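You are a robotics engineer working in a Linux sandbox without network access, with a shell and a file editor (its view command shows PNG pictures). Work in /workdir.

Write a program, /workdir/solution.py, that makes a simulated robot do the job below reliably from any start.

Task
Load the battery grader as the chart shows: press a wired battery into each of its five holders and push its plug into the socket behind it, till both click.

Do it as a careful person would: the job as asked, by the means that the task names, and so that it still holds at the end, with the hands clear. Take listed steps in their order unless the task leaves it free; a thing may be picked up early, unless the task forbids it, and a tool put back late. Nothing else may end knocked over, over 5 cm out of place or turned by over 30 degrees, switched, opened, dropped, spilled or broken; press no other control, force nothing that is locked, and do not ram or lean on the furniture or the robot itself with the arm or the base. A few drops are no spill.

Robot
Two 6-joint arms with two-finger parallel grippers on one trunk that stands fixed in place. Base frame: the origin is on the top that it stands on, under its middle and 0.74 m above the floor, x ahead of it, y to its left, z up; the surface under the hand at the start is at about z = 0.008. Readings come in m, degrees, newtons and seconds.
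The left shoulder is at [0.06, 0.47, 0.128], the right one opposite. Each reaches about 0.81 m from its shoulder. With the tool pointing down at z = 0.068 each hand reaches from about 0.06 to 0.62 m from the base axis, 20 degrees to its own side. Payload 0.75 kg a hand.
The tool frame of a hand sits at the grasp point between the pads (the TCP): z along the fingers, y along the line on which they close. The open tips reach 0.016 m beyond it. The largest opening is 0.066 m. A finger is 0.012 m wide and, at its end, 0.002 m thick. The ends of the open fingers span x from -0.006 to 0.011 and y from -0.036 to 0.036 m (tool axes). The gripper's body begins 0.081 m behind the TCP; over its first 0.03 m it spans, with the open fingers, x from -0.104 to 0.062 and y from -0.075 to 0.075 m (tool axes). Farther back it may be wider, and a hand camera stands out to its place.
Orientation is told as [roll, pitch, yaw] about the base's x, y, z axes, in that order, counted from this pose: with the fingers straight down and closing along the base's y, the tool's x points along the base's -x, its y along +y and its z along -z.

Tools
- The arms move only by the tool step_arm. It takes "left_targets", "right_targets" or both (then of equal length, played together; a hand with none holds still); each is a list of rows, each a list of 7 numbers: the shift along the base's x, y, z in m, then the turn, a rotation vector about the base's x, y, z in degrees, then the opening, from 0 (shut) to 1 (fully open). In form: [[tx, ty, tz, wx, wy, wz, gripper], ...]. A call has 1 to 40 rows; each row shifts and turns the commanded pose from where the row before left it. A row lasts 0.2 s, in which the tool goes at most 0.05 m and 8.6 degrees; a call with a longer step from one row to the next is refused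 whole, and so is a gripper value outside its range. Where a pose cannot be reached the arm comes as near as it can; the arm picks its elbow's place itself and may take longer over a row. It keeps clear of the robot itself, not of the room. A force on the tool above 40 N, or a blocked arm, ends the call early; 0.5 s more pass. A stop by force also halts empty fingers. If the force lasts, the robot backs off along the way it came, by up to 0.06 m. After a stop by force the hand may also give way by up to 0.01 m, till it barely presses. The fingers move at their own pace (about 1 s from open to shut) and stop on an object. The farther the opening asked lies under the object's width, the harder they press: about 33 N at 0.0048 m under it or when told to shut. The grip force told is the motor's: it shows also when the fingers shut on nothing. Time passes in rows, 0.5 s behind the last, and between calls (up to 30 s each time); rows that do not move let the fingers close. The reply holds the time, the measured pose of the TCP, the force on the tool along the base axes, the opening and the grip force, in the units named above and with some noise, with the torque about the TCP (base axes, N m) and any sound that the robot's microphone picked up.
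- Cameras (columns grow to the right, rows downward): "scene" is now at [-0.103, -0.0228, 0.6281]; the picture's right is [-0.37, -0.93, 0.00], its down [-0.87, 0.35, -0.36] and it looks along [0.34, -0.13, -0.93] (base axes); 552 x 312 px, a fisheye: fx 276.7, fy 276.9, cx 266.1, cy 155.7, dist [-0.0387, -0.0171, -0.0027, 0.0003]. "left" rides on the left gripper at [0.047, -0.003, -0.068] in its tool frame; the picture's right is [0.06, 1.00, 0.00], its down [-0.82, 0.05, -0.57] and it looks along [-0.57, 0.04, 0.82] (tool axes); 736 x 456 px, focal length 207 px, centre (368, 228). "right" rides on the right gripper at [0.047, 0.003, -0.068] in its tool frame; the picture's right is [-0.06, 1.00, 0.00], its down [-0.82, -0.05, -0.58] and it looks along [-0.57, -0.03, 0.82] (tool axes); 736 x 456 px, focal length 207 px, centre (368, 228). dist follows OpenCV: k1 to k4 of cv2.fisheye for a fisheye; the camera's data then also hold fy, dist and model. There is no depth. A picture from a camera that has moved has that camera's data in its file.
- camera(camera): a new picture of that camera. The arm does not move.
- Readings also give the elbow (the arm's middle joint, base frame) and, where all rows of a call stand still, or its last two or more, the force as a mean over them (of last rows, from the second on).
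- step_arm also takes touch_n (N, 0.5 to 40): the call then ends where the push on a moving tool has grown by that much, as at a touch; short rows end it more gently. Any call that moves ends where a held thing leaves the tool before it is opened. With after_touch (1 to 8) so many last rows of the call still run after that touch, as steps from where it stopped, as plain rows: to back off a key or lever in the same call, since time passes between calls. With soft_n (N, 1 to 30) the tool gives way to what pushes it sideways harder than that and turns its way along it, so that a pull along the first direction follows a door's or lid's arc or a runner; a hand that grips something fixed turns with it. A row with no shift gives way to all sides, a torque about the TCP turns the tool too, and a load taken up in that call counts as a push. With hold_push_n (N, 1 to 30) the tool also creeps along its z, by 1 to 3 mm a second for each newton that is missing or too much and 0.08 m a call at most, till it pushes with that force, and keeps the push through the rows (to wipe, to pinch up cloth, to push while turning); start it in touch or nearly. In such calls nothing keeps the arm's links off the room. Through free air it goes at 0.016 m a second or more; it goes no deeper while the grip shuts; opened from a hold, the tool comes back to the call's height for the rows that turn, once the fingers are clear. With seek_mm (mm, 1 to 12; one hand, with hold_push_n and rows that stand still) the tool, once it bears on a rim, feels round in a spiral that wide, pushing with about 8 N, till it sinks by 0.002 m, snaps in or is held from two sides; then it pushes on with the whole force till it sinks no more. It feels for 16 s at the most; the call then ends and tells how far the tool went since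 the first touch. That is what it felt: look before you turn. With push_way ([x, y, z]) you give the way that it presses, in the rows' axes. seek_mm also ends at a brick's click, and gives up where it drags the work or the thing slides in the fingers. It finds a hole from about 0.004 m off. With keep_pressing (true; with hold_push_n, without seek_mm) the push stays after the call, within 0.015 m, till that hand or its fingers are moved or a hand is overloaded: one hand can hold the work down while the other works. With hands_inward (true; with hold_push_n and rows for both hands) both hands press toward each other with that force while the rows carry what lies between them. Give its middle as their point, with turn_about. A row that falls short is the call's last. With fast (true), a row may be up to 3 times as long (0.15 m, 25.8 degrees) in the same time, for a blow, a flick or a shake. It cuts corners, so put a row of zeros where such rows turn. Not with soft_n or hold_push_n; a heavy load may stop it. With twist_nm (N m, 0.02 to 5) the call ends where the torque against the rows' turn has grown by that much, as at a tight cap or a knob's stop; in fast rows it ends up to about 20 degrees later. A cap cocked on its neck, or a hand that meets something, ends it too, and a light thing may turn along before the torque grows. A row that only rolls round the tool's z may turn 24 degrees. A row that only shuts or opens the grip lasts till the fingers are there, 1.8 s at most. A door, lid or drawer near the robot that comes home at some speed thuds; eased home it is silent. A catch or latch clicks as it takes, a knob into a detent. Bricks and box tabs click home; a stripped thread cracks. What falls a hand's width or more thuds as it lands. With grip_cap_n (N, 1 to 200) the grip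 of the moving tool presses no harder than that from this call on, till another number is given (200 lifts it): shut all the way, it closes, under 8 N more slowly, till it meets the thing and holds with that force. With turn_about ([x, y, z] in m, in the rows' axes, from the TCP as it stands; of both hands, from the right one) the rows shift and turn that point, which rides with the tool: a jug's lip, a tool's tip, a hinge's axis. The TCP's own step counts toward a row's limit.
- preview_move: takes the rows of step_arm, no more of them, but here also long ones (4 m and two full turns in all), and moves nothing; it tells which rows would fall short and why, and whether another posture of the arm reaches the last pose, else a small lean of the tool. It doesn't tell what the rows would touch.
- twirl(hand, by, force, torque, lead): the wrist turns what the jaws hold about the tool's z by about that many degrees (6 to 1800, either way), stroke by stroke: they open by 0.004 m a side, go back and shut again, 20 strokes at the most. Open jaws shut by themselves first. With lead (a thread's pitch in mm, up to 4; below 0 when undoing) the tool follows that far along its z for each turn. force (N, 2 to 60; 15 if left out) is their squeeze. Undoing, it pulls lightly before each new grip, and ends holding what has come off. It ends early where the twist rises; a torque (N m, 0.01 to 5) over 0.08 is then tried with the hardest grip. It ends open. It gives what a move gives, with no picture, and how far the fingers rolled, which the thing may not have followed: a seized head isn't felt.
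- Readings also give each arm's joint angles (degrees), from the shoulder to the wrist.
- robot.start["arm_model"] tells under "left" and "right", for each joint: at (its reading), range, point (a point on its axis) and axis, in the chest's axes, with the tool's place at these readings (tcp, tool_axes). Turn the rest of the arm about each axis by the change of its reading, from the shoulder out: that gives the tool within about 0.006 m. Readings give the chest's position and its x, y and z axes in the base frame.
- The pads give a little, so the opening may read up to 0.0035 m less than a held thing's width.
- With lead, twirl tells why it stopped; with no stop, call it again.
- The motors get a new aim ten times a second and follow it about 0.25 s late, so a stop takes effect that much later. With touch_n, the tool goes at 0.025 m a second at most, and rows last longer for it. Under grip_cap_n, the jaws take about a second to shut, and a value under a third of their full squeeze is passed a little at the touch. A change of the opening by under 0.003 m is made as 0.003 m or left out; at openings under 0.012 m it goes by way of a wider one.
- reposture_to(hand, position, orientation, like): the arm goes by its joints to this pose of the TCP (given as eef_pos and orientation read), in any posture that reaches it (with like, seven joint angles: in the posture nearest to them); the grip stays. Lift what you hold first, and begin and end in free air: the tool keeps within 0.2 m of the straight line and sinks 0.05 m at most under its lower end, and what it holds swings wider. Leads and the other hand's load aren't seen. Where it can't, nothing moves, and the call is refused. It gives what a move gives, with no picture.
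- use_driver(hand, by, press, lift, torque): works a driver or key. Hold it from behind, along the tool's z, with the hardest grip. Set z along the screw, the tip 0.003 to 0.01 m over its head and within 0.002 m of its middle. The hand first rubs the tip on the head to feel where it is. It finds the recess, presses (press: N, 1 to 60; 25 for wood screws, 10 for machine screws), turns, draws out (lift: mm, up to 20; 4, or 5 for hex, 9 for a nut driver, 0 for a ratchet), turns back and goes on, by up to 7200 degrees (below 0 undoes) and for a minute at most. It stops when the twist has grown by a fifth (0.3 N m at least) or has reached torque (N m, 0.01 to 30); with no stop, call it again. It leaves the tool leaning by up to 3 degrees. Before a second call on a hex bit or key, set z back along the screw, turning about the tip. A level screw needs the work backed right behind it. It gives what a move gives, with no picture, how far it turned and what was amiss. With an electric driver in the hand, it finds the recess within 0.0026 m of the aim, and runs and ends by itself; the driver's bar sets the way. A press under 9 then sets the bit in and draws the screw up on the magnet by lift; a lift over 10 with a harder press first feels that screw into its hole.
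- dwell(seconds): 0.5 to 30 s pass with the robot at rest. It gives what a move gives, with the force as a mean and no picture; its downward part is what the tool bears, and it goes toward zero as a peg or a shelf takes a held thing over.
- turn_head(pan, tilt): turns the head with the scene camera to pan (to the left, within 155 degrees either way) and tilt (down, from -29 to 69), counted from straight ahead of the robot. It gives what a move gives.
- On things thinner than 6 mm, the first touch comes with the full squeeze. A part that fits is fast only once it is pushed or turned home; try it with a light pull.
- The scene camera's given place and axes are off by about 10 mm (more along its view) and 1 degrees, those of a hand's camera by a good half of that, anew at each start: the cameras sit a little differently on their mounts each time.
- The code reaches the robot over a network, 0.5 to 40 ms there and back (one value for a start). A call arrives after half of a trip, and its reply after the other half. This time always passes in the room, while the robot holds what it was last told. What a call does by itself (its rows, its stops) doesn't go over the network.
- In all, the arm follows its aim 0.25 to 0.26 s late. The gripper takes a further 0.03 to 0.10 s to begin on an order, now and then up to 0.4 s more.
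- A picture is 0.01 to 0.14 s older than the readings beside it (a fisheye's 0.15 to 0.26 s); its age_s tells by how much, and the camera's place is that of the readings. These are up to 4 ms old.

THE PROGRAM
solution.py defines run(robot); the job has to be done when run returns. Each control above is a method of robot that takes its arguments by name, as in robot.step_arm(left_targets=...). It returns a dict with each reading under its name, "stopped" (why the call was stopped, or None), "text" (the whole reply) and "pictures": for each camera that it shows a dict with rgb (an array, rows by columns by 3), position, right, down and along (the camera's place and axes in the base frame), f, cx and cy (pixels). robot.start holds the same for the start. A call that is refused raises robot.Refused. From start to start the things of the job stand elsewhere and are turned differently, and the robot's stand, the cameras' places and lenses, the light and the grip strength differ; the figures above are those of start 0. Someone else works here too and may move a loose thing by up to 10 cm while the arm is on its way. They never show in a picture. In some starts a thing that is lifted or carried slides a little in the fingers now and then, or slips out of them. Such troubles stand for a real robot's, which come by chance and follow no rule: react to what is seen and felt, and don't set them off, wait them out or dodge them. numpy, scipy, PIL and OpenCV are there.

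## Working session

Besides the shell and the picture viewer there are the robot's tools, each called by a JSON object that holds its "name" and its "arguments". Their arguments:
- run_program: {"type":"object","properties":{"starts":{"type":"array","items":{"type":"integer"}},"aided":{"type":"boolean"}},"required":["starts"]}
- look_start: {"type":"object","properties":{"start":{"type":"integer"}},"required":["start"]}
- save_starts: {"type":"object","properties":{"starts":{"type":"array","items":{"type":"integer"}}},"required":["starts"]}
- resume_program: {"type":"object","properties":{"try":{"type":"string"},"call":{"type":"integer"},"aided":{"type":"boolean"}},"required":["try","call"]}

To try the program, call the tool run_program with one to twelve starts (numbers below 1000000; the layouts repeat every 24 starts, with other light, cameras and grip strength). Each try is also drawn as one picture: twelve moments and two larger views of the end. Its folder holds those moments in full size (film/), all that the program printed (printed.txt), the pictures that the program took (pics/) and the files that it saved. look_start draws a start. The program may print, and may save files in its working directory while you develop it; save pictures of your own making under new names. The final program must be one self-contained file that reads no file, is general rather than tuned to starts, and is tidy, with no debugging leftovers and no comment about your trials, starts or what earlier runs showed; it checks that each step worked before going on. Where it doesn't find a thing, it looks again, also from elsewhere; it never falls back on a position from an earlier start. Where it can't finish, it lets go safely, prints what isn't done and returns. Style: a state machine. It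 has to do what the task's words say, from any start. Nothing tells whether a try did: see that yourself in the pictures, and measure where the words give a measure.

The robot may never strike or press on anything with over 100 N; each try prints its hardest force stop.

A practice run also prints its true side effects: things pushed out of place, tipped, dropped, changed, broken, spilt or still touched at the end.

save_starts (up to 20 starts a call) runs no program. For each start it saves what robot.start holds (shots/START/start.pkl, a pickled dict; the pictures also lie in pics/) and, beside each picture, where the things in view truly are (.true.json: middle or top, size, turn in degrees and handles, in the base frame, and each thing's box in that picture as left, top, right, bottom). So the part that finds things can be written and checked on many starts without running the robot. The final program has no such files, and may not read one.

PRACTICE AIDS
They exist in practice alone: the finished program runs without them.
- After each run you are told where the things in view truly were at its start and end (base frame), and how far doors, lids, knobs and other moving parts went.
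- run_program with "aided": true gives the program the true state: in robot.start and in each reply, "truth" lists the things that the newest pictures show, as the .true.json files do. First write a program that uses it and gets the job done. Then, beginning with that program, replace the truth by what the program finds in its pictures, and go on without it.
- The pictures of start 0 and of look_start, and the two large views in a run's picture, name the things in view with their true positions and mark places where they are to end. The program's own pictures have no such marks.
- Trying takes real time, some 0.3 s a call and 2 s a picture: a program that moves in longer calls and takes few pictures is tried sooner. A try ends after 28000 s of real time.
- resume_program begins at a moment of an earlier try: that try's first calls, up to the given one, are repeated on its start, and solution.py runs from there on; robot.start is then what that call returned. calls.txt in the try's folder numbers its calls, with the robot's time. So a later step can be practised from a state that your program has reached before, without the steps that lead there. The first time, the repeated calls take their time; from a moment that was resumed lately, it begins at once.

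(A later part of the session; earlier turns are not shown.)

View /tmp/m.png

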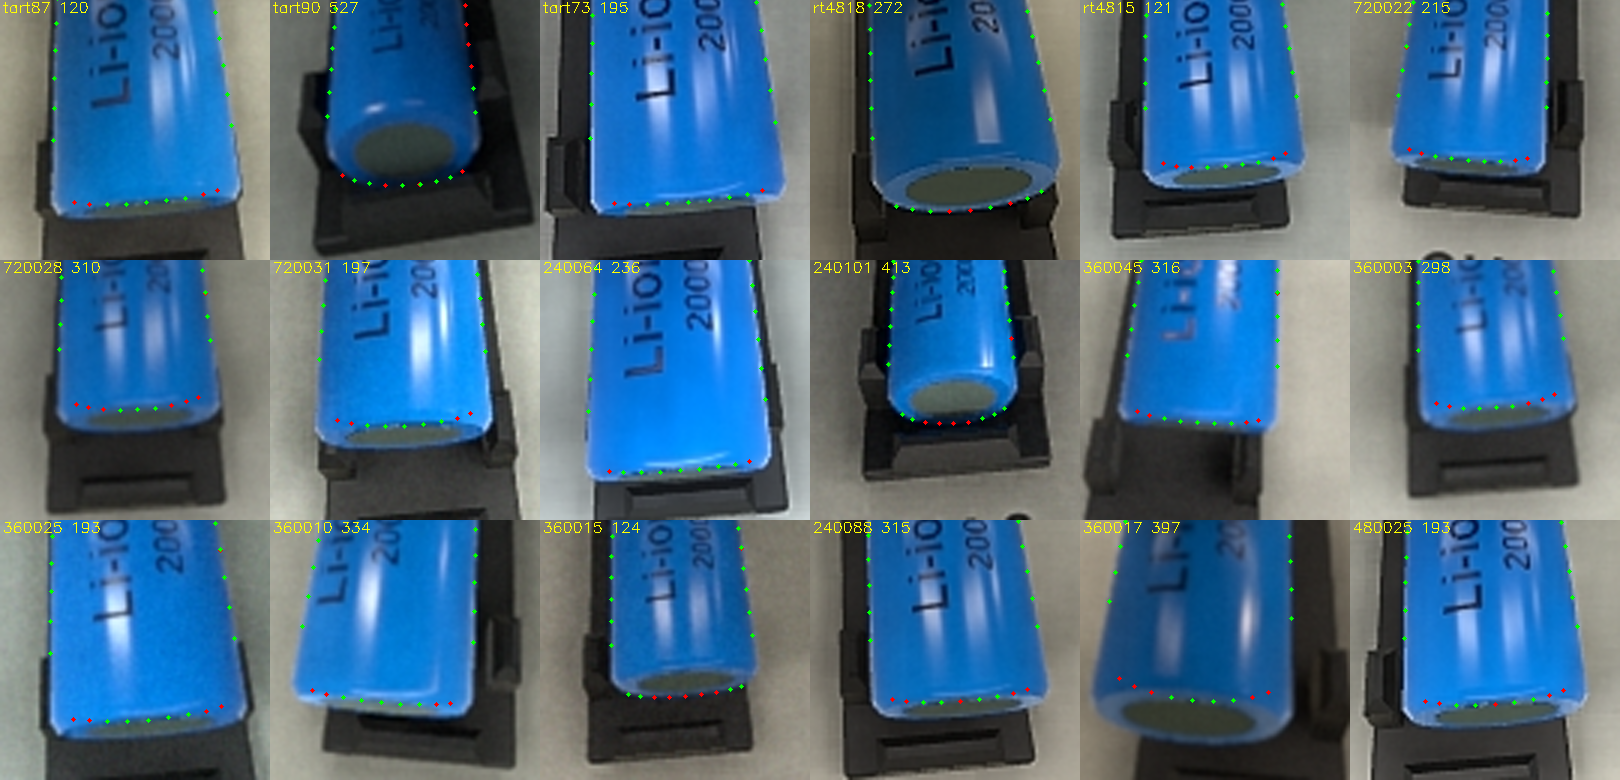

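```bash
cd /workdir && wc -l src/*.py && diff solution.py bak/final_v7.py && echo same && cat src/e_job.py | sed -n 1,420p
```

```text
   192 src/a_head.py
   287 src/b_vision.py
   119 src/b_wlead.py
   174 src/b_xplug.py
   461 src/c_arm.py
   910 src/e_job.py
  2143 total
same


# ---------------------------------------------------------------------------- the job

State = Enum("State", "FIND_GRADER CALIBRATE PLAN "
                      "SURVEY INSPECT CHOOSE FETCH PICK_CELL CARRY_CELL PRESS_CELL CHECK_CELL "
                      "FIND_PLUG RELAY TURN_HOOK ROLL_CELL PICK_PLUG CARRY_PLUG TOUCH_PANEL PUSH_PLUG CHECK_PLUG "
                      "RESEAT_CELL RESEAT_PLUG FINISH")
SIDES = {"left": 1, "right": -1}
CHANNELS = (0, 1, 4, 3, 2)
TRIES = 10
TRAVEL_Z = 0.16
LIFT = 0.19
LANE = 0.035
CELL_HOLD = (0.002, 0, -0.003)
SEAT_TOLERANCE = np.array([2.3, 1.5]) * MM  # in the height of a battery's free end and of its lead's end
CELL_GRIP, PLUG_GRIP = (0.014, 0.021), (0.009, 0.012)
# Forces of the pushes. A battery that does not click is slid to and fro, off the holder's end walls; a plug is rocked.
CELL_FORCES = np.array([(ahead, 0, -down) for down, ahead in (
    (0, 0), (0, 0), (3, 0), (7, 0), (11, 0), (15, 0), (20, 0),
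    (16, 12), (21, 12), (16, -12), (21, -12), (25, 0), (31, 0))])
TOUCH_FORCES = np.outer((0, 0, 0, 0, 1, 2, 3), AHEAD)
PLUG_FORCES = np.vstack([np.outer((0, 0, 1, 3, 6, 10, 13, 16, 19, 22), AHEAD),
                         (22, 0, -5), (22, 0, 5), (28, 0, 0), (22, 5, 0), (22, -5, 0), (34, 0, 0)])
RESEATING_FORCES = np.outer((0, 3, 7, 11, 15, 19, 23, 27), DOWN)
# The battery's way down: how far behind and over its seat it is, and its pitch in degrees.
LAYING = ((0.055, 0.18, 15), (0.055, 0.15, 15), (0.028, 0.125, 15),
          (0.003, 0.085, 10), (-0.003, 0.045, 0), (0, 0.025, 0))
TRAILING = ((0.105, 0.2, 15), (0.105, 0.13, 15), (0.07, 0.09, 15), (0.025, 0.06, 10)) + LAYING[-2:]
# The plug's way to its socket: its x, how far aside it is, its height, and its yaw and pitch in degrees.
PLUGGING = ((0.142, 0, 0.08, 0, 15), (0.125, 0.008, 0.078, -20, 15),
            (0.082, 0.008, 0.07, -20, 5), (0.078, 0, 0.04, 0, 0))
# The fingertips' way that lays down a battery which hangs by its lead: how far ahead and how high they are.
TOWING = ((0, 0.235), (0, 0.2), (0.06, 0.165), (0.125, 0.1), (0.18, 0.04), (0.205, 0.025), (0.24, 0.022))
# Where the left hand calibrates itself on the grader, and the right one opposite: place, yaw and tilt.
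CALIBRATION = (((0.02, 0.12, 0.08), -0.5, 0.3), ((0, 0.10, 0.06), 0, 0), ((0.06, 0.08, 0.06), 0, 0.6))
# Where to look at a place from: the fingertips' x and y from it and their height, yaw and tilt in degrees.
HIGH = ((0.10, 0.05, 0.15, 0, 10), (0.05, -0.05, 0.15, 0, 5))
STEEP = ((0.0, -0.04, 0.11, 0, 5), (0.045, 0, 0.11, 0, -5), (0.0, 0.04, 0.11, 0, 5))
SIDELONG = ((0, -0.1, 0.11, 0, 5), (0, 0.1, 0.11, 0, 5))
OVERHEAD = ((0.04, -0.015, 0.11, 0, -5), (0.04, 0.015, 0.11, 0, -5))
SLANT = ((-0.06, -0.025, 0.12, 22, 20), (-0.07, 0, 0.14, 0, 12), (-0.06, 0.025, 0.12, -22, 20))


class Setback(Exception):
    """A step that did not work."""


def need(condition, trouble):
    if not condition:
        raise Setback(trouble)


def squared(held):
    """A held thing's pose in the tool frame, once the pads have centred and squared it."""
    x = unit(held[:3, 0] * (1, 0, 1))
    y = np.array([0, np.sign(held[1, 1]), 0])
    return pose(np.stack([x, y, np.cross(x, y)], axis=1), held[:3, 3] * (1, 0, 1))


def plug_hold(plug, angles):
    """The deepest hold on a plug, in its frame, that keeps the gripper clear; None if there is none."""
    plug = shifted(plug, z=sinking(apply(plug, PLUG_CORNERS)))
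    holds = (tip_pose((x * MM, 0, z * MM), *angles) for z, x in product((-4.5, -3, -1.5, 0), (9, 7)))
    clear = (hold for hold in holds if is_clear(plug @ hold, 0.021) and is_clear(drawn_back(plug @ hold, 0.02), 0.03))
    return next(clear, None)


def plug_grasps(plug):
    """The ways to take a plug so that it can be pushed home, the best first.

    Each is given as the plug's pose, either side up, and the tool's angles on it.
    """
    ways = []
    for face, *angles in product((plug, rolled(plug, np.pi)), (0, 15, -15, 28, -28), (30, 38, 22, 45), (0, 9, -9)):
        lean = np.arccos(-(face @ tip_pose((0, 0, 0), *np.multiply(angles, DEG)))[2, 2]) / DEG
        hold = plug_hold(face, np.multiply(angles, DEG)) if lean < 72 else None
        if hold is not None:
            askew = np.abs(np.subtract(angles, (0, 30, 0))) @ (0.12, 0.2, 0.25)
            cost = askew + max(lean - 55, 0) / 5 + apply(hold, TIP)[2] / MM
            ways.append((cost, face, np.multiply(angles, DEG)))
    return [way[1:] for way in sorted(ways, key=lambda way: way[0])]


def pinches(hand, piece, plugged):
    """The tool poses that pinch a piece of lead and keep the gripper clear, the best first."""
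    place = piece[:3, 3] + (0, 0, sinking(piece[None, :3, 3] - (0, 0, 1.5 * MM)))
    pitch = np.clip(np.arcsin(piece[2, 0]), -15 * DEG, 40 * DEG)
    for tilt, roll in product((pitch, pitch + 20 * DEG, 0), (0, 25 * DEG, -25 * DEG)):
        touching = hand.leaning(tip_pose(place, heading(piece), tilt, roll))
        tools = (drawn_back(touching, -depth * MM) for depth in (5, 3, 1.3))
        clear = (tool for tool in tools if is_clear(tool, 0.014, plugged) and is_clear(drawn_back(tool, 0.02), 0.02))
        tool = next(clear, None)
        if tool is not None:
            yield tool


def can_carry(hand, tools):
    """Whether a shut hand can go on from a grasp, the first of these poses, and is clear once it has lifted off."""
    return hand.can_link(tools) and all(is_clear(tool, 0.012) for tool in tools[2:])


class Battery:
    """A battery: where the survey saw it and, once it is inspected, its pose and its lead."""

    def __init__(self, spot, side):
        self.spot, self.side = spot, side
        self.inspected = self.towed = False
        self.pose = self.lead = self.pieces = None

    def lies_at(self, spot):
        return distance(self.spot, spot) < 0.005 and abs(self.spot[:3, 0] @ spot[:3, 0]) > 0.99

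    def tail(self):
        """Where its lead ends, in its own frame."""
        return apply(inv(self.pose), self.lead[-1])

    def curled(self):
        """Whether its plug lies anywhere but straight ahead of it, or did before it was towed."""
        return self.towed or np.linalg.norm(self.tail()[:2] - (0.17, 0)) > 0.035

    def tucked(self):
        """Whether its lead runs back so close to it that the holder would trap the lead."""
        x, y, z = apply(inv(self.pose), self.lead[3:]).T
        return np.any((np.abs(x) < CELL_HALF - 0.005) & (np.hypot(y, z) < 0.015) & (z < 0.004))

    def lies_under(self, other):
        """Whether lifting this one would drag the other: of two crossed leads, the shorter arm is on top."""
        for one, two, lead_low in ((self, other, True), (other, self, False)):
            local = apply(inv(two.pose), one.lead[2:])
            over = (np.abs(local[:, 0]) < CELL_HALF) & (np.abs(local[:, 1]) < CELL_R / 2)
            if over.any():
                return (local[over, 2].mean() < CELL_R / 2) == lead_low
        gaps = np.linalg.norm(self.lead[:, None, :2] - other.lead[:, :2], axis=2)
        mine, theirs = np.unravel_index(np.argmin(gaps), gaps.shape)
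        return gaps.min() < 0.005 and theirs < mine


class Job:
    """The state machine: each state's method does one step, checks it, and names the next state."""

    def __init__(self, robot):
        self.robot = robot
        self.hands = {side: Hand(robot, side) for side in SIDES}
        self.hand = self.hands["left"]
        self.scene_fix = None
        self.loose, self.seated = [], {}
        self.plugged, self.clicked, self.checked = set(), set(), set()
        self.battery = self.channel = self.plug = self.lead = self.views = self.held = None
        self.goal, self.failures, self.bad_spots, self.towed_to = "setup", Counter(), [], []
        self.touches = 0

    # Getting about.

    def rise(self, hand, height=TRAVEL_Z):
        if hand.tip()[2] < height - 0.02:
            hand.withdraw((hand.tip()[2] - height) * DOWN)

    def park(self, hand):
        """Take a hand out of the other's way and out of the scene camera's view."""
        place = apply(hand.stand, (0.28, 0.47 * SIDES[hand.side], 0.2))
        if np.linalg.norm(hand.tip() - place) > 0.03 or hand.is_twisted():
            self.rise(hand)
            hand.opening = FULL_OPENING
            if hand.is_twisted() or not hand.move(tip_pose(place)):
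                with suppress(self.robot.Refused):
                    hand.untwist(tip_pose(place))

    def take(self, hand):
        """Go on with this hand."""
        for other in self.hands.values():
            if other is not hand or other.is_twisted():
                self.park(other)
        self.hand = hand

    def hands_for(self, thing):
        """Both hands, the one that is nearer to a thing first."""
        return sorted(self.hands.values(), key=lambda hand: hand.stretch(tip_pose(thing[:3, 3])))

    def come_near(self, hand, tool, opening, onward):
        """Bring a hand close to a grasp, if it can reach that and go on from there."""
        self.take(hand)
        self.rise(hand, 0.13)
        before = drawn_back(tool, 0.02)
        above = shifted(before, z=max(0.03, 0.12 - apply(before, TIP)[2]))
        hand.opening = opening
        if not hand.reaches(above, tool, *onward):
            return False
        need(hand.move(above, shifted(before, z=0.015)) and hand.move(before, pace=0.015), "the hand's way is blocked")
        return True

    def pinch_lead(self, hands, pieces, routes):
        """Pinch and lift the first piece of a lead that has room and reach. Gives its route onward, or None."""
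        for (length, piece), hand in product(pieces, hands):
            for tool in pinches(hand, piece, self.plugged):
                leant = (list(map(hand.leaning, route)) for route in routes(tool, length))
                route = next((route for route in leant if can_carry(hand, [tool] + route)), None)
                if route is not None and self.come_near(hand, tool, 0.02, route):
                    note("pinch", round(length, 3), pp(piece), (tool_angles(tool) / DEG).round(), (tool_angles(route[-1]) / DEG).round())
                    hand.find_grader(hand.look())
                    hand.opening = 0.015
                    need(hand.settle(drawn_back(tool, 0.005), 1.5 * MM, 4), "the fingers do not get to the lead")
                    hand.send([hand.stepped(hand.command, 0.008 * tool[:3, 2])] * 2)
                    hand.grip(0)
                    need(hand.move(route[0], pace=0.012), "the lead is caught")
                    return route[1:]
        return None

    def holds(self, widths):
        return self.hand.opening == 0 and widths[0] < self.hand.value("width") < widths[1]

    def take_hold(self, tool, widths):
        """Move the open fingers around a thing, and shut them on its sides."""
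        self.hand.settle(tool, 1 * MM, 4)
        need(np.linalg.norm(self.hand.tip() - apply(tool, TIP)) < 0.005, "the fingers do not get around it")
        self.hand.grip(0)
        need(self.holds(widths), "the fingers do not have it by its sides")

    def press_home(self, forces):
        """Push on from where the hand is. True at a click."""
        way = unit(forces[-1])
        self.hand.relax()
        return self.hand.press(shifted(self.hand.tool(), *(0.005 * way)), TIP, way, forces)

    def lead_clings(self):
        """Whether a lead hangs at a fingertip: then it shows there however far the fingers are opened."""
        hand, tips = self.hand, np.ones(2, bool)
        for opening in (0.026, 0.046, FULL_OPENING):
            if tips.any() and is_clear(hand.tool(), opening):
                hand.grip(opening)
                view = hand.look()
                around = TIP + 2 * MM * GRID + np.outer((1, -1), (0, opening / 2, 0))[:, None]
                tips &= read_at(view, lead_odds(view), apply(hand.tool(), around)).max(axis=1) > 0.3
                note("clings", read_at(view, lead_odds(view), apply(hand.tool(), around)).max(axis=1))
        return tips.any()

    def release(self, opening):
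        """Open the fingers and draw back. A pinched lead that clings to one of them is wiped off on the other."""
        hand, pinched = self.hand, self.hand.value("width") < 0.004
        hand.grip(opening)
        hand.withdraw(-0.03 * hand.tool()[:3, 2], pace=0.015)
        for _ in range(4):
            if not (pinched and self.lead_clings()):
                break
            hand.grip(0)
            hand.grip(opening)

    # Looking.

    def scene(self, pan):
        """A picture of the scene camera, with the camera's place as the robot tells it."""
        self.robot.turn_head(pan=pan, tilt=68)
        view = View(self.robot.camera(camera="scene")["pictures"]["scene"])
        view.camera = view.told
        return view

    def look_at(self, place, stations):
        """Pictures of a place from those of the stations that the hand gets to."""
        self.rise(self.hand, 0.13)
        self.hand.opening = FULL_OPENING
        views = [self.hand.look_from(tip_pose((place[0] + x, place[1] + y, z), yaw * DEG, tilt * DEG), place)
                 for x, y, z, yaw, tilt in stations]
        return [view for view in views if view is not None]

    def new_spots(self, view, known):
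        """The loose batteries in a picture that are not among the known ones."""
        taken = known + [seat_pose(channel) for channel in self.seated]
        cells = find_cells(view, (-0.08, 0), (0.33, 0.66), 2 * MM)
        return [cell for cell in cells if abs(apply(inv(self.hand.stand), cell[:3, 3])[1]) < 0.63
                and all(np.any(np.abs(apply(inv(other), cell[:3, 3])[:2]) > (0.035, 0.016)) for other in taken)]

    def see_cell(self, view, guess, radius, heights):
        """The pose of the battery that lies nearest to a guess, or None."""
        fits = []
        for height in heights:
            cells = find_cells(view, guess[:2, 3], (radius + 0.04,) * 2, 1.5 * MM, height)
            if cells:
                cell = min(cells, key=lambda cell: distance(cell, guess))
                cell = cell if cell[:3, 0] @ guess[:3, 0] > 0 else reversed_pose(cell)
                spread = [1e-4, (3 if height < 0.015 else 12) * DEG, 10 * DEG, 0.005, 0.005, 0.005]
                fits.append(Fit(view, cell_outline, view.camera, cell, spread, (8, 5, 3, 2)))
        best = max(fits, key=lambda fit: fit.count, default=None)
        return best.pose if best and best.count >= 25 else None

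    def follow_lead(self, views, cell, rivals=()):
        """The traces of a battery's lead. Adds pictures while in doubt."""
        for index in (4, 18, None):
            traces = trace_own_lead(views, cell, rivals, thorough=len(views) > 5)
            lead, score = traces[0]
            unseen = sum(view.shows(lead) for view in views) < 2
            note("lead", len(views), round(score, 2), unseen.sum(), apply(inv(cell), lead[-1]).round(3))
            if index is None or score > 0.2 and unseen.sum() < 3:
                return traces
            views += self.look_at(lead[unseen].mean(axis=0) if unseen.sum() >= 3 and score > 0 else lead[index], STEEP)

    def see_held_cell(self):
        """Find how the battery now lies in the hand."""
        hand = self.hand
        need(self.holds(CELL_GRIP), "the battery has slipped out")
        view = hand.look()
        hand.find_grader(view)
        spread = [1e-4, 3 * DEG, 1.5 * DEG, 0.005, 0.001, 0.003]
        fits = [Fit(view, cell_outline, hand.mount, self.held @ pose(None, (x, 0, 0)), spread, (12, 6, 3, 2))
                for x in (0, -0.008, 0.008)]
        fit = max(fits, key=lambda fit: fit.count)
        note("held cell", pp(inv(self.held) @ fit.pose), [f.count for f in fits])
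        need(fit.count >= 25, "the battery is not seen between the fingers")
        self.held = fit.pose

    def see_held_plug(self):
        """A fit of the plug in the hand."""
        hand = self.hand
        need(self.holds(PLUG_GRIP), "the plug has slipped out")
        view = hand.look()
        hand.find_grader(view)
        fit = fit_held_plug(view, hand.mount, self.held)
        note("held plug", pp(inv(self.held) @ fit.pose), np.bincount(fit.matched[:, 9].astype(int), minlength=5), "at", pp(inv(socket_pose(self.channel)) @ hand.tool() @ fit.pose))
        keep("held", hand.tool() @ fit.pose, [view])
        need(fit.count >= 9, "the plug is not seen between the fingers")
        return fit

    # Setting up.

    def find_grader(self):
        """Find the row of holders with the scene camera."""
        for hand in self.hands.values():
            self.park(hand)
        for pan in (0, 20, -20):
            view = self.scene(pan)
            row = find_holder_row(view, (0.28, 0), (0.3, 0.4))
            if row is not None:
                self.scene_fix = righted(view.told, row) @ inv(view.told)
                for hand in self.hands.values():
                    hand.start_filter(inv(flat_pose((*row[0], 0), row[1])))
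                return State.CALIBRATE
        raise Setback("the grader is not in sight")

    def calibrate(self):
        """Let each hand find its camera's mount from its fingers, and its true pose from the grader."""
        for hand in self.hands.values():
            side = SIDES[hand.side]
            self.take(hand)
            pictures = [View(self.robot.start["pictures"][hand.side])]
            for x, y, z in ((0.0, 0.10, 0.18), (-0.04, 0.06, 0.21), (0.035, 0.13, 0.20), (-0.08, 0.08, 0.24)):
                hand.move(hand.leaning(tip_pose((x, side * y, z)), (0, 0, HOLDER_Z)))
                pictures.append(hand.look())
                if not any(hand.find_mount(view) for view in pictures):
                    continue
                view = hand.placed(pictures[-1])
                row = find_holder_row(view, (0, 0), (0.12, 0.25))
                if row is not None and hand.find_grader(view, righted(view.camera, row), (8, 5, 3, 2)):
                    break
            else:
                raise Setback(f"the {hand.side} camera does not find the grader")
            for place, yaw, tilt in CALIBRATION:
                if hand.move(hand.leaning(tip_pose(np.multiply(place, (1, side, 1)), side * yaw, tilt))):
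                    hand.find_grader(hand.look(), reaches=(12, 6, 3, 2))
        apart = np.ptp([inv(hand.stand)[1, 3] for hand in self.hands.values()])
        note("apart", apart)
        need(apart < LANE, "the hands do not agree on where the grader is")
        return State.PLAN

    def plan(self):
        """Set the next goal: the batteries, then the plugs, and last a look at each channel.

        The plugs of curled leads come first, from the top down.
        """
        self.held = None
        channels = [channel for channel in CHANNELS if channel in self.seated and self.failures[channel] < TRIES]
        unplugged = [channel for channel in channels if channel not in self.plugged]
        unchecked = [channel for channel in channels if channel not in self.checked]
        if len(self.seated) < len(CHANNELS) and self.failures["battery"] < 2 * TRIES:
            self.goal, self.checked = "battery", set()
            return State.SURVEY
        if unplugged:
            stack = {channel: rank * battery.curled() for rank, (channel, battery) in enumerate(self.seated.items(), 1)}
            self.goal = min(unplugged, key=lambda channel: (self.failures[channel] // 3, -stack[channel]))
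            self.checked = set()
        elif unchecked:
            self.goal = min(unchecked)
        else:
            return State.FINISH
        return State.CHECK_CELL

    # The batteries.

    def survey(self):
        """Find the loose batteries; what is known of one that has not moved is kept."""
        for hand in self.hands.values():
            self.park(hand)
        spots = []
        for pan in (0, 35, -35):
            if len(spots) + len(self.seated) < len(CHANNELS):
                view = self.scene(pan)
                view.camera = self.scene_fix @ view.told
                spots += self.new_spots(view, spots)
        for side, x, y in [(side, x, y) for side in SIDES for x in (-0.1, 0.1) for y in (0.1, 0.35)]:
            if not spots or self.failures["battery"] > 2 and len(spots) + len(self.seated) < len(CHANNELS):
                self.take(self.hands[side])
                for view in self.look_at((x, SIDES[side] * y, 0), ((0, 0, 0.22, 0, 0),)):
                    spots += self.new_spots(view, spots)
        need(spots, "no loose battery is in sight")
        self.loose = [next((known for known in self.loose if known.lies_at(spot)), None)
                      or Battery(spot, self.hands_for(spot)[0].side) for spot in spots]
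        return State.INSPECT

    def inspect(self):
        """Find each new battery's pose, the end from which its lead leaves, and the lead."""
        for battery in sorted(self.loose, key=lambda battery: battery.spot[1, 3]):
            if battery.inspected:
                continue
            self.take(self.hands[battery.side])
            heights = (CELL_R, 0.025, TOP_Z + CELL_R) if ground(battery.spot[:3, 3], 0.04) else (CELL_R,)
            views = self.look_at(battery.spot[:3, 3], HIGH + STEEP)
            cells = (self.see_cell(view, battery.spot, 0.05, heights) for view in views[::-1])
            cell = next((cell for cell in cells if cell is not None), None)
            if cell is None or any(distance(cell, seat_pose(channel)) < 0.008 for channel in self.seated):
                continue
            ends = cell, reversed_pose(cell)
            odds = [root_odds(views, end) for end in ends]
```

```bash
cd /workdir && sed -n 420,910p src/e_job.py
```

```text
            odds = [root_odds(views, end) for end in ends]
            note("cell", pp(cell), np.round(odds, 2))
            if max(odds) > max(min(odds), 0) + 0.15:
                battery.pose = ends[np.argmax(odds)]
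                battery.lead, score = self.follow_lead(views, battery.pose)[0]
                battery.pieces, battery.inspected = lone_pieces(views, battery.lead), score > 0.15
                battery.towed = any(distance(cell, spot) < 0.05 for spot in self.towed_to)
                keep("table", battery.pose, views)
        return State.CHOOSE

    def holders_for_curled(self, batteries, free):
        """For each battery with a curled lead a holder, such that the plugs lie in the open and no leads cross."""
        def cost(battery, channel):
            place = apply(seat_pose(channel), battery.tail())
            crowd = sum(ground(place, margin) > PLATE_Z for margin in (0.01, 0.02, 0.03, 0.04, 0.05))
            return crowd + 3 * self.failures["holder", channel]

        curled = sorted(filter(Battery.curled, batteries), key=lambda battery: -battery.tail()[1])[:len(free)]
        holders = []
        for battery in curled:
            left = (channel for channel in free if channel not in holders)
            holders.append(min(left, key=lambda channel: cost(battery, channel)))
        return dict(zip(curled, sorted(holders)))

    def troubles_at(self, battery):
        return sum(distance(battery.pose, spot) < 0.02 for spot in self.bad_spots)

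    def choose(self):
        """Choose the next battery and its holder: from the top down, from the middle out, curled leads last."""
        known = [battery for battery in self.loose if battery.lead is not None]
        if not known:
            self.loose = []
            raise Setback("no loose battery and its lead can be made out")
        covers = {one: sum(one.lies_under(two) for two in known if two is not one) for one in known}
        battery = min(known, key=lambda one: (self.troubles_at(one), covers[one], one.curled(), abs(one.pose[1, 3])))
        mates = [other for other in known if other.side == battery.side]
        inward = sorted(CHANNELS)[::SIDES[battery.side]]
        free = [channel for channel in inward if channel not in self.seated][:len(mates)]
        kept = self.holders_for_curled(mates, free)
        inmost = min(free[::-1], key=lambda channel: (channel in kept.values(), self.failures["holder", channel] // 3))
        self.channel = kept.get(battery, inmost)
        self.battery = battery
        self.loose.remove(battery)
        self.take(self.hands[battery.side])
        note("chose", pp(battery.pose), battery.tail().round(3), "->", self.channel, [(i, j) for i, a in enumerate(known) for j, b in enumerate(known) if a is not b and a.lies_under(b)])
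        self.bad_spots.append(battery.pose)
        tries = self.troubles_at(battery)
        return State.FETCH if tries % 3 == 0 or battery.tucked() and tries < 3 else State.PICK_CELL

    def open_strip(self):
        """The near end of a strip of bench that is clear of the grader, the robot, the chart and other batteries."""
        hand = self.hand
        others = [apply(other.spot, np.outer((-1, 0, 1), CELL_HALF * AHEAD)) for other in self.loose]
        others = np.vstack([np.empty((0, 3))] + others + [other.lead for other in self.loose if other.lead is not None])
        shoulder = apply(hand.stand, hand.chain.shoulder)[:2]

        def room(end):
            along, across = (others[:, :2] - end).T
            free = np.min(np.abs(across[np.abs(along - 0.13) < 0.17]), initial=0.05)
            return min(free, np.linalg.norm(end - shoulder) - 0.18, abs(shoulder[1]) + 0.07 - abs(end[1]))

        return max((np.array([x, SIDES[hand.side] * y]) for x, least in ((-0.09, 0.26), (0.04, 0.35))
                    for y in np.arange(least, 0.44, 0.02)), key=room)

    def fetch(self):
        """Lift a battery by its lead, which pulls that straight, and lay it out on open bench."""
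        need(self.channel not in self.plugged, "a battery whose plug is in cannot be taken")
        hand, lead = self.hand, self.battery.lead
        x, y = self.open_strip()

        def routes(tool, _):
            start, angles = apply(tool, TIP), tool_angles(tool)
            for share in (1, 0.5, 0):
                lift = [tip_pose((*(start + min(t, share) * (lead[0] - start))[:2], z),
                                 *(angles + t * ((0, 35 * DEG, 0) - angles)))
                        for t, z in ((0, start[2] + 0.02), (0.5, 0.11), (1, 0.16), (1, TOWING[0][1]))]
                yield lift + [tip_pose((x + ahead, y, z), 0, min(3 * z, 35 * DEG)) for ahead, z in TOWING]

        route = self.pinch_lead([hand], self.battery.pieces, routes)
        need(route, "there is no room for the fingers at the lead")
        need(hand.move(*route, pace=0.012), "the battery is caught")
        self.failures["battery"] += 1
        self.towed_to.append(pose(None, (x + 0.11, y, 0)))
        self.release(0.024)
        return State.SURVEY

    def holding(self, cell, held):
        """The tool pose that has the battery at `cell`, rolled about its axis as far as the reach demands."""
        tools = [cell @ pose(rot((-SIDES[self.hand.side] * roll * DEG, 0, 0))) @ inv(held) for roll in range(0, 45, 3)]
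        return next((tool for tool in tools if self.hand.stretch(tool) < 0.95), tools[-1])

    def laying_path(self, grasp, held):
        """Tool poses that lift a battery till its lead hangs free, set its plug on the grader and end over the holder.

        A lead that is still bent after towing hangs close to its battery, which then goes farther over the grader.
        A battery whose plug is in already stays low.
        """
        seat, bent = seat_pose(self.channel), self.battery.towed and self.battery.tail()[0] < 0.15
        paths = [[self.holding(pitched(shifted(seat, x=x, z=z), pitch * DEG), held) for x, z, pitch in way]
                 for way in ((TRAILING, LAYING) if bent else (LAYING,))]
        path = next(filter(self.hand.can_link, paths), paths[-1])
        note("laying", bent, path is paths[0])
        return [shifted(grasp, z=0.04)] + path[-2:] if self.channel in self.plugged else [shifted(grasp, z=LIFT)] + path

    def pick_cell(self):
        """Take the chosen battery by its sides, looking at it again on the way down."""
        hand, cell = self.hand, self.battery.pose
        self.rise(hand)
        hand.opening = 0.04
        for roll, tilt in product((0, 20, -20), (15, 25, 5, -10)):
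            hold = tip_pose(CELL_HOLD, 0, tilt * DEG, roll * DEG)
            grasp, held = cell @ hold, squared(inv(hold))
            home = self.holding(seat_pose(self.channel), held)
            path = [shifted(grasp, z=0.12), grasp, *self.laying_path(grasp, held), home]
            if is_clear(shifted(grasp, z=0.015), 0.03) and hand.reaches(*path):
                break
        else:
            return State.FETCH
        need(hand.move(shifted(grasp, z=0.12), shifted(grasp, z=0.04)), "the way to the battery is blocked")
        for opening in (0.034, 0.028):
            seen = self.see_cell(hand.look(), cell, 0.02, (cell[2, 3],))
            need(seen is not None and distance(seen, cell) < 0.02 and seen[:3, 0] @ cell[:3, 0] > 0.95,
                 "the battery is no longer where it was")
            cell, hand.opening = seen, opening
            hand.settle(shifted(cell @ hold, z=0.02), 1.5 * MM, 3)
        self.take_hold(cell @ hold, CELL_GRIP)
        self.held = squared(inv(hand.tool()) @ cell)
        return State.CARRY_CELL

    def carry_cell(self):
        """Bring the battery over its holder, its lead toward the socket."""
        hand = self.hand
        path = self.laying_path(hand.tool(), self.held)
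        for poses, pace in ((path[:1], 0.012), (path[1:2], 0.025), (path[2:], 0.015)):
            need(hand.move(*poses, pace=pace), "the way to the holder is blocked")
            need(self.holds(CELL_GRIP), "the battery has slipped out")
        return State.PRESS_CELL

    def press_cell(self):
        """Line the battery up as it now lies in the fingers, and press it in till it clicks."""
        hand, seat = self.hand, shifted(seat_pose(self.channel), x=0.5 * MM)  # the arm swings back as it presses
        self.see_held_cell()
        hand.move(shifted(self.holding(seat, self.held), z=0.024), pace=0.015)
        self.see_held_cell()
        target, middle = self.holding(seat, self.held), self.held[:3, 3]
        need(hand.approach(shifted(target, z=0.012), middle, DOWN, 0.008), "the battery does not get over its holder")
        if not hand.press(target, middle, DOWN, CELL_FORCES):
            self.failures["holder", self.channel] += 1
            hand.move(shifted(target, z=0.03), pace=0.015)
            self.see_held_cell()
            raise Setback("the battery did not click into its holder")
        self.seated[self.channel] = self.battery
        self.failures["battery"] = 0
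        self.release(0.03)
        return State.PLAN

    def check_cell(self):
        """See from both sides that a battery is still in its holder, and down at both ends.

        It has some leeway until its plug is in, since it may still have to be rolled.
        """
        self.channel = self.goal
        seat = seat_pose(self.channel)
        self.take(self.hands_for(seat)[0])
        self.views = self.look_at(seat[:3, 3], SIDELONG)
        need(self.views, "the holder cannot be looked at")
        spread = [1e-4, 10 * DEG, 0.3 * DEG, 2 * MM, 0.2 * MM, 5 * MM]
        fits = [Fit(view, cell_outline, view.camera, seat, spread, (12, 6, 3, 2)) for view in self.views]
        information = sum(fit.information for fit in fits)
        cell = nudged(seat, np.linalg.solve(information, sum(fit.information @ fit.step for fit in fits)))
        rises = cell[2, 3] - seat[2, 3] + cell[2, 0] * np.array([-CELL_HALF, CELL_HALF])
        note("seat", self.channel, (rises / MM).round(1), [(fit.count, round(view.camera[1, 3] - seat[1, 3], 3), (fit.step[5] / MM + fit.step[1] * np.array([32.5, -32.5])).round(1).tolist()) for fit, view in zip(fits, self.views)])
        if max(fit.count for fit in fits) < 26 or distance(cell, seat) > 4 * MM:
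            del self.seated[self.channel]
            raise Setback("the battery has left its holder")
        if np.any(rises > SEAT_TOLERANCE + 2 * MM * (self.channel not in self.plugged)):
            return State.RESEAT_CELL
        return State.CHECK_PLUG if self.channel in self.plugged else State.FIND_PLUG

    def roll_and_press(self, angle):
        """Roll a battery in its holder by an angle, or as far as one stroke reaches, and press it down."""
        seat = seat_pose(self.channel)
        hand, hold = self.hands_for(seat)[0], tip_pose((0.002, 0, -0.001), 0, 22 * DEG)
        rolls = [roll for roll in np.arange(-21, 22, 3) * DEG if hand.stretch(rolled(seat, roll) @ hold) < 0.96]
        rolls = sorted(rolls, key=abs)[:round(abs(angle) / (3 * DEG)) + 1]
        tools = [rolled(seat, roll) @ hold for roll in sorted(rolls, key=lambda roll: angle * roll)]
        note("roll", round(angle / DEG), len(tools))
        if tools and self.come_near(hand, tools[0], 0.025, tools[1:]):
            hand.find_grader(hand.look())
            self.take_hold(tools[0], CELL_GRIP)
            hand.move(*tools[1::2], tools[-1])
            self.press_home(RESEATING_FORCES)
            self.release(0.025)

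    # The plugs.

    def swing(self, tool, point, length, end):
        """Tool poses that lift a held point of the lead, unwind it over the lead's root, and lay it out to `end`.

        A lead that strays into the lanes of others goes high, over their leads.
        """
        root = apply(seat_pose(self.channel), CELL_HALF * AHEAD)
        start, ways = apply(tool, point) - root, np.diff(self.lead[:int(length / LEAD_STEP):3], axis=0)
        angles, final = tool_angles(tool), tool_angles(end)
        angles[0] = np.unwrap(np.r_[0, np.arctan2(ways[:, 1], ways[:, 0]), angles[0]])[-1]
        passed = np.vstack([AHEAD, self.lead[3:int(length / LEAD_STEP)] - root, start])
        bearing = np.unwrap(np.arctan2(passed[:, 1], passed[:, 0]))[-1]
        strays = np.abs(np.clip(self.lead[:, 1], CHANNEL_Y[-1], CHANNEL_Y[0]) - root[1]).max() > LANE
        summit = length * np.array((0.38, 0, 0.7) if strays else (0.7, 0, 0.46))
        path = [shifted(tool, *(-0.006 * unit(start[:2])), 0.012)]
        for t in np.linspace(1, 0, int(max(abs(angles[0]), abs(bearing)) / 0.5) + 2):
            turn = tip_pose(root, *(final + t * (angles - final)))[:3, :3]
            path.append(pose(turn, root + rot((0, 0, t * bearing)) @ summit - turn @ point))
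        return path + [end]

    def plugging_path(self, hand, plug, held):
        """Tool poses that bring a plug to the front of its socket.

        It comes in from the top of the grader and a little askew, so that the lead bows away from the middle.
        """
        y, side = CHANNEL_Y[self.channel], 1 if self.channel < 3 else -1
        top, *way = [pitched(flat_pose((x, y + side * aside, z), side * yaw * DEG), pitch * DEG) @ inv(held)
                     for x, aside, z, yaw, pitch in PLUGGING]
        on_top = plug[0, 3] > PANEL_X - 0.01 and abs(plug[1, 3] - y) < LANE and plug[2, 3] > TOP_Z and plug[0, 0] > 0.5
        tool = plug @ inv(held)
        lift = [shifted(tool, -0.006, 0, 0.012)] if on_top else self.swing(tool, held[:3, 3], LEAD_LENGTH, top)
        return list(map(hand.leaning, lift + way))

    def find_plug(self):
        """Follow a seated battery's lead to its plug."""
        seat, home = seat_pose(self.channel), socket_pose(self.channel)
        self.take(self.hands_for(home)[0])
        if self.seated[self.channel].tail()[0] < 0.12:
            self.views = self.look_at((0.05, seat[1, 3], PLATE_Z), STEEP)
        else:
            self.views = self.look_at((0.15, seat[1, 3], TOP_Z), SLANT)
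        need(len(self.views) > 1, "the lead cannot be looked at")
        for stations in (None, STEEP, SLANT):
            if stations:
                self.views += self.look_at(self.lead[-1], stations)
            neighbours = [seat_pose(other) for other in self.seated if abs(other - self.channel) == 1]
            traces = self.follow_lead(self.views, seat, neighbours)
            self.plug, score, self.lead = locate_plug(self.views, traces)
            note("plug", len(self.views), pp(self.plug), round(score))
            keep("plug", self.plug, self.views)
            off_socket = np.linalg.norm(apply(self.plug, NOSE_TIP) - apply(home, PLUG_NOSE[0] * AHEAD))
            if off_socket < 4 * MM and self.plug[0, 0] > 0.95:
                return State.CHECK_PLUG
            foreign = any(np.linalg.norm(between(socket_pose(other), self.plug)[3:]) < 0.012 for other in self.plugged)
            if score > (55 if stations is None else 42) and not foreign and belongs(self.views, self.plug, self.lead):
                return State.RELAY if self.failures["in a row", self.goal] > 1 else State.PICK_PLUG
        self.plug, self.lead = None, traces[0][0]
        return State.RELAY

    def relay(self):
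        """Lay a lead whose plug cannot be taken straight ahead, up to the top of the grader.

        If that has not helped twice, the lead ends in a hook, and only a pinch close to the plug will do.
        """
        root = apply(seat_pose(self.channel), CELL_HALF * AHEAD)
        hooked = self.failures["relay", self.channel] % 5 > 1
        self.failures["relay", self.channel] += 1
        self.failures["in a row", self.goal] = 0

        def routes(tool, length):
            for height, tilt in product((0.048, 0.06), (20, 0, 35)):
                place = root + 0.91 * length * unit(np.array([0.11, 0, height]))
                yield self.swing(tool, TIP - (0, 0, 0.005), length, tip_pose(place, 0, tilt * DEG))

        fixed = [trace_lead(self.views, seat_pose(other))[0][0] for other in self.plugged]
        pieces = [piece for piece in lone_pieces(self.views, self.lead, fixed) if not hooked or piece[0] > 0.118]
        route = self.pinch_lead(self.hands_for(socket_pose(self.channel)), pieces, routes)
        if hooked and not route:
            return State.TURN_HOOK
        need(route, "there is no room for the fingers at the lead")
        need(self.hand.move(*route[:-1], pace=0.012) and self.hand.move(route[-1], pace=0.008), "the lead is caught")
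        self.failures[self.goal] += 1
        self.release(0.024)
        return State.CHECK_CELL if self.failures[self.goal] < TRIES else State.PLAN

    def turn_hook(self):
        """Roll a battery in its holder, which lays a hook in its lead on its side, toward the middle."""
        self.roll_and_press(np.pi / 2 if self.channel > 2 else -np.pi / 2)
        return State.CHECK_CELL

    def roll_cell(self):
        """Roll a battery in its holder, which turns its plug flat by way of the lead."""
        self.failures["roll", self.channel] += 1
        self.roll_and_press(-twist(self.plug))
        return State.CHECK_CELL

    def come_to_plug(self):
        """Bring a hand close to the best grasp on the plug that it can carry on from. Gives that grasp, or None."""
        home = socket_pose(self.channel)
        for (plug, angles), hand in product(plug_grasps(self.plug), self.hands_for(home)):
            hold = plug_hold(plug, angles)
            grasp, held = plug @ hold, squared(inv(hold))
            path = self.plugging_path(hand, grasp @ held, held)
            if (is_clear(grasp, 0.021, self.plugged) and can_carry(hand, [grasp] + path)
                    and hand.can_link([home @ inv(held)]) and self.come_near(hand, grasp, 0.03, path)):
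                return plug, angles, hold
        return None

    def see_plug(self, guess, doubt):
        """The pose of the plug before the open fingers."""
        view = self.hand.look()
        self.hand.find_grader(view)
        plug, score = fit_plug(sights_of([view], (2, 1.3, 0.8)), guess, np.r_[5 * DEG, doubt, 5 * DEG, [1.5 * MM] * 3])
        note("pregrasp", pp(plug), round(score))
        keep("pregrasp", plug, [view])
        need(score > 12, "the plug is no longer where it was")
        return plug

    def pick_plug(self):
        """Take the plug by its sides, looking at it again on the way down."""
        may_roll = self.failures["roll", self.channel] < 4 + self.failures["relay", self.channel]
        for _ in range(2):
            if self.plug[2, 3] > TOP_Z and abs(twist(self.plug)) > 20 * DEG and may_roll:
                return State.ROLL_CELL
            grasp = self.come_to_plug()
            if grasp is None:
                return State.RELAY
            guess, angles, hold = grasp
            self.plug = self.see_plug(guess, 10 * DEG)
            askew = angles[::2].any() and np.linalg.norm(between(guess, self.plug)[:3]) > 10 * DEG
            if not askew and self.hand.can_link([self.plug @ hold]):
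                break
        hand = self.hand
        hand.opening = 0.022
        for _ in range(3):
            hand.settle(drawn_back(self.plug @ hold, 0.008), 1 * MM, 4)
            guess, self.plug = self.plug, self.see_plug(self.plug, 5 * DEG)
            if np.linalg.norm(apply(self.plug @ hold, TIP) - apply(guess @ hold, TIP)) < 2.5 * MM:
                break
        plug = self.plug
        deeper = plug_hold(plug, angles)
        self.take_hold(plug @ (hold if deeper is None else deeper), PLUG_GRIP)
        note("width", hand.value("width"), (angles / DEG).round(), (apply(inv(plug), hand.tip()) / MM).round(1))
        self.held = squared(inv(hand.tool()) @ plug)
        return State.CARRY_PLUG

    def carry_plug(self):
        """Bring the plug before its socket, and see how it lies in the fingers."""
        hand = self.hand
        *over, front = self.plugging_path(hand, hand.tool() @ self.held, self.held)
        need(hand.move(*over, pace=0.012) and hand.settle(over[-1], 4 * MM, 3) and hand.move(front, pace=0.012),
             "the way to the socket is blocked")
        self.held, self.touches = self.see_held_plug().pose, 0
        return State.TOUCH_PANEL

    def nose_at(self, depth, height=0):
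        """The tool pose that has the plug's nose that deep in the panel and that far over the socket's middle."""
        return shifted(socket_pose(self.channel), x=PLUG_BODY[1, 0] - NOSE_TIP[0] + depth, z=height) @ inv(self.held)

    def touch_panel(self):
        """A picture tells only along which ray the plug's tip lies; a light touch over the socket tells how far.

        The tip counts as seen only before the plain yellow between the hole and the mark's upper edge.
        """
        hand, nose = self.hand, apply(self.held, NOSE_TIP)
        self.touches += 1
        need(self.touches < 5, "the plug does not click into its socket")
        need(hand.approach(self.nose_at(-0.003, 0.0047), nose, AHEAD, 0.010), "the plug does not get to the panel")
        hand.press(self.nose_at(0.005, 0.0047), nose, AHEAD, TOUCH_FORCES, stay=True)
        fit = self.see_held_plug()
        on_yellow = np.count_nonzero(fit.matched[:, 9] == SHADED_YELLOW) >= 8
        held = fit.pose if on_yellow else pitched(self.held, 6 * DEG)
        eye, edge = apply(hand.tool(), hand.mount[:3, 3]), apply(hand.tool() @ held, PLUG_NOSE[1] * (1, 0, 1))
        shift = (edge - eye) * (PANEL_X - edge[0]) / (edge - eye)[0]
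        note("touch", (shift / MM).round(1), round(((edge + shift)[2] - SOCKET_Z) / MM, 1))
        self.held = shifted(held, *(hand.tool()[:3, :3].T @ shift))
        hand.relax()
        need(np.linalg.norm(shift) < 0.007, "the plug does not touch the panel where it should")
        need(is_clear(self.nose_at(0.005), 0.011), "the fingers hold the plug too near to its nose")
        return State.PUSH_PLUG if on_yellow and (edge + shift)[2] > SOCKET_Z + 4.4 * MM else State.TOUCH_PANEL

    def push_plug(self):
        """Push a plug till it clicks. One that comes away at a light pull is aimed anew; one that sticks is left in."""
        hand, nose = self.hand, apply(self.held, NOSE_TIP)
        need(hand.approach(self.nose_at(-0.001), nose, AHEAD, 0.012), "the plug does not get to its socket")
        if hand.press(self.nose_at(0.007), nose, AHEAD, PLUG_FORCES, entered=6.3 * MM):
            self.plugged.add(self.channel)
            self.clicked.add(self.channel)
            self.failures[self.goal] = min(self.failures[self.goal], TRIES - 3)
            self.release(0.022)
            return State.PLAN
        hand.move(self.nose_at(-0.012), pace=0.01)
        if apply(hand.tool(), nose)[0] < PANEL_X - 2 * MM:
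            self.held = self.see_held_plug().pose
            return State.TOUCH_PANEL
        hand.relax()
        self.release(0.022)
        return State.CHECK_PLUG

    def check_plug(self):
        """See from above that a plug is all the way in its socket. It must have clicked, too."""
        home = socket_pose(self.channel)
        views = self.look_at(home[:3, 3], OVERHEAD)
        need(views, "the socket cannot be looked at")
        gap, score = plug_gap(views, home)
        note("gap", gap / MM, round(score), [plug_gap([view], home)[0] / MM for view in views])
        keep("home", home, views)
        if score < -5 * len(views):
            self.plugged.discard(self.channel)
            self.clicked.discard(self.channel)
        need(score > 8 * len(views), "the plug is not seen in its socket")
        self.plugged.add(self.channel)
        if gap > 3 * MM or self.channel not in self.clicked:
            self.plug = shifted(home, x=-gap)
            return State.RESEAT_PLUG
        self.checked.add(self.channel)
        return State.PLAN

    # Setbacks, and the end.

    def reseat_cell(self):
        """Press home a battery that stands proud. It is rolled so that a bent lead points up, off the holder's wall."""
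        seat = seat_pose(self.channel)
        _, aside, up = apply(inv(seat), trace_lead(self.views, seat)[0][0][3])
        note("root", round(aside / MM, 1), round(up / MM, 1))
        self.checked.clear()
        self.roll_and_press(np.arctan2(aside, max(up, 0) + 0.006))
        self.failures[self.goal] += 1
        return State.PLAN

    def reseat_plug(self):
        """Take hold of a plug that stands a little out of its socket, and push it home."""
        tool = self.plug @ tip_pose((0.007, 0, -0.0045), 0, 30 * DEG)
        self.checked.clear()
        need(any(self.come_near(hand, tool, 0.022, []) for hand in self.hands_for(tool)), "the plug is out of reach")
        self.hand.find_grader(self.hand.look())
        self.take_hold(tool, PLUG_GRIP)
        if self.press_home(PLUG_FORCES):
            self.clicked.add(self.channel)
        self.failures[self.goal] += 1
        self.release(0.022)
        return State.PLAN

    def finish(self):
        """Take both hands away, and tell what is not done."""
        for hand in self.hands.values():
            self.park(hand)
        for channel in sorted(set(CHANNELS) - self.checked):
            lack = ("has no battery" if channel not in self.seated
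                    else "is not plugged in" if channel not in self.plugged
                    else "could not be confirmed by sight")
            print(f"Not done: CH {channel + 1} {lack}.")

    def let_go(self):
        """Set down what the hand holds, and draw back.

        A battery goes on its holder or on the bench, a plug on top of the grader.
        """
        hand = self.hand
        hand.relax()
        if self.held is not None and self.holds(CELL_GRIP):
            place = self.holding(shifted(seat_pose(self.channel), z=0.008), self.held)
            if np.linalg.norm(apply(place, TIP) - hand.tip()) > 0.04 and self.channel not in self.plugged:
                place = flat_pose((*self.open_strip() + (0.03, 0), CELL_R + 0.001), 0) @ inv(self.held)
                self.rise(hand, LIFT)
                hand.move(*(shifted(place, x=x, z=z) for x, z in ((0.1, LIFT), (0.08, 0.12), (0, 0.02))), pace=0.02)
            hand.settle(place, 1.5 * MM, 3)
        elif self.held is not None and self.holds(PLUG_GRIP):
            y = CHANNEL_Y[self.channel]
            way = [pitched(flat_pose((x, y, z), 0), pitch * DEG) @ inv(self.held)
                   for x, z, pitch in ((0.085, 0.04, 0), (0.09, 0.075, 10), (0.147, 0.074, 20))]
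            hand.move(*way, pace=0.012)
            hand.settle(way[-1], 3 * MM, 2)
        elif hand.opening == 0 and self.goal == "battery":
            hand.move(tip_pose((*hand.tip()[:2], ground(hand.tip(), 0.05) + 0.03)), pace=0.015)
        self.release(max(hand.opening, 0.028))
        self.rise(hand)

    def step(self, state):
        """Run one state, and give the next."""
        try:
            return getattr(self, state.name.lower())()
        except (Setback, self.robot.Refused, np.linalg.LinAlgError) as trouble:
            print(f"{state.name}: {trouble}")
            self.failures.update([self.goal, ("in a row", self.goal)])
            with suppress(self.robot.Refused):
                self.let_go()
            if self.goal == "setup":
                return State.FIND_GRADER if self.failures["setup"] < TRIES else State.FINISH
            return State.PLAN


def run(robot):
    job, state = Job(robot), State.FIND_GRADER
    while state is not None:
        state = job.step(state)
```

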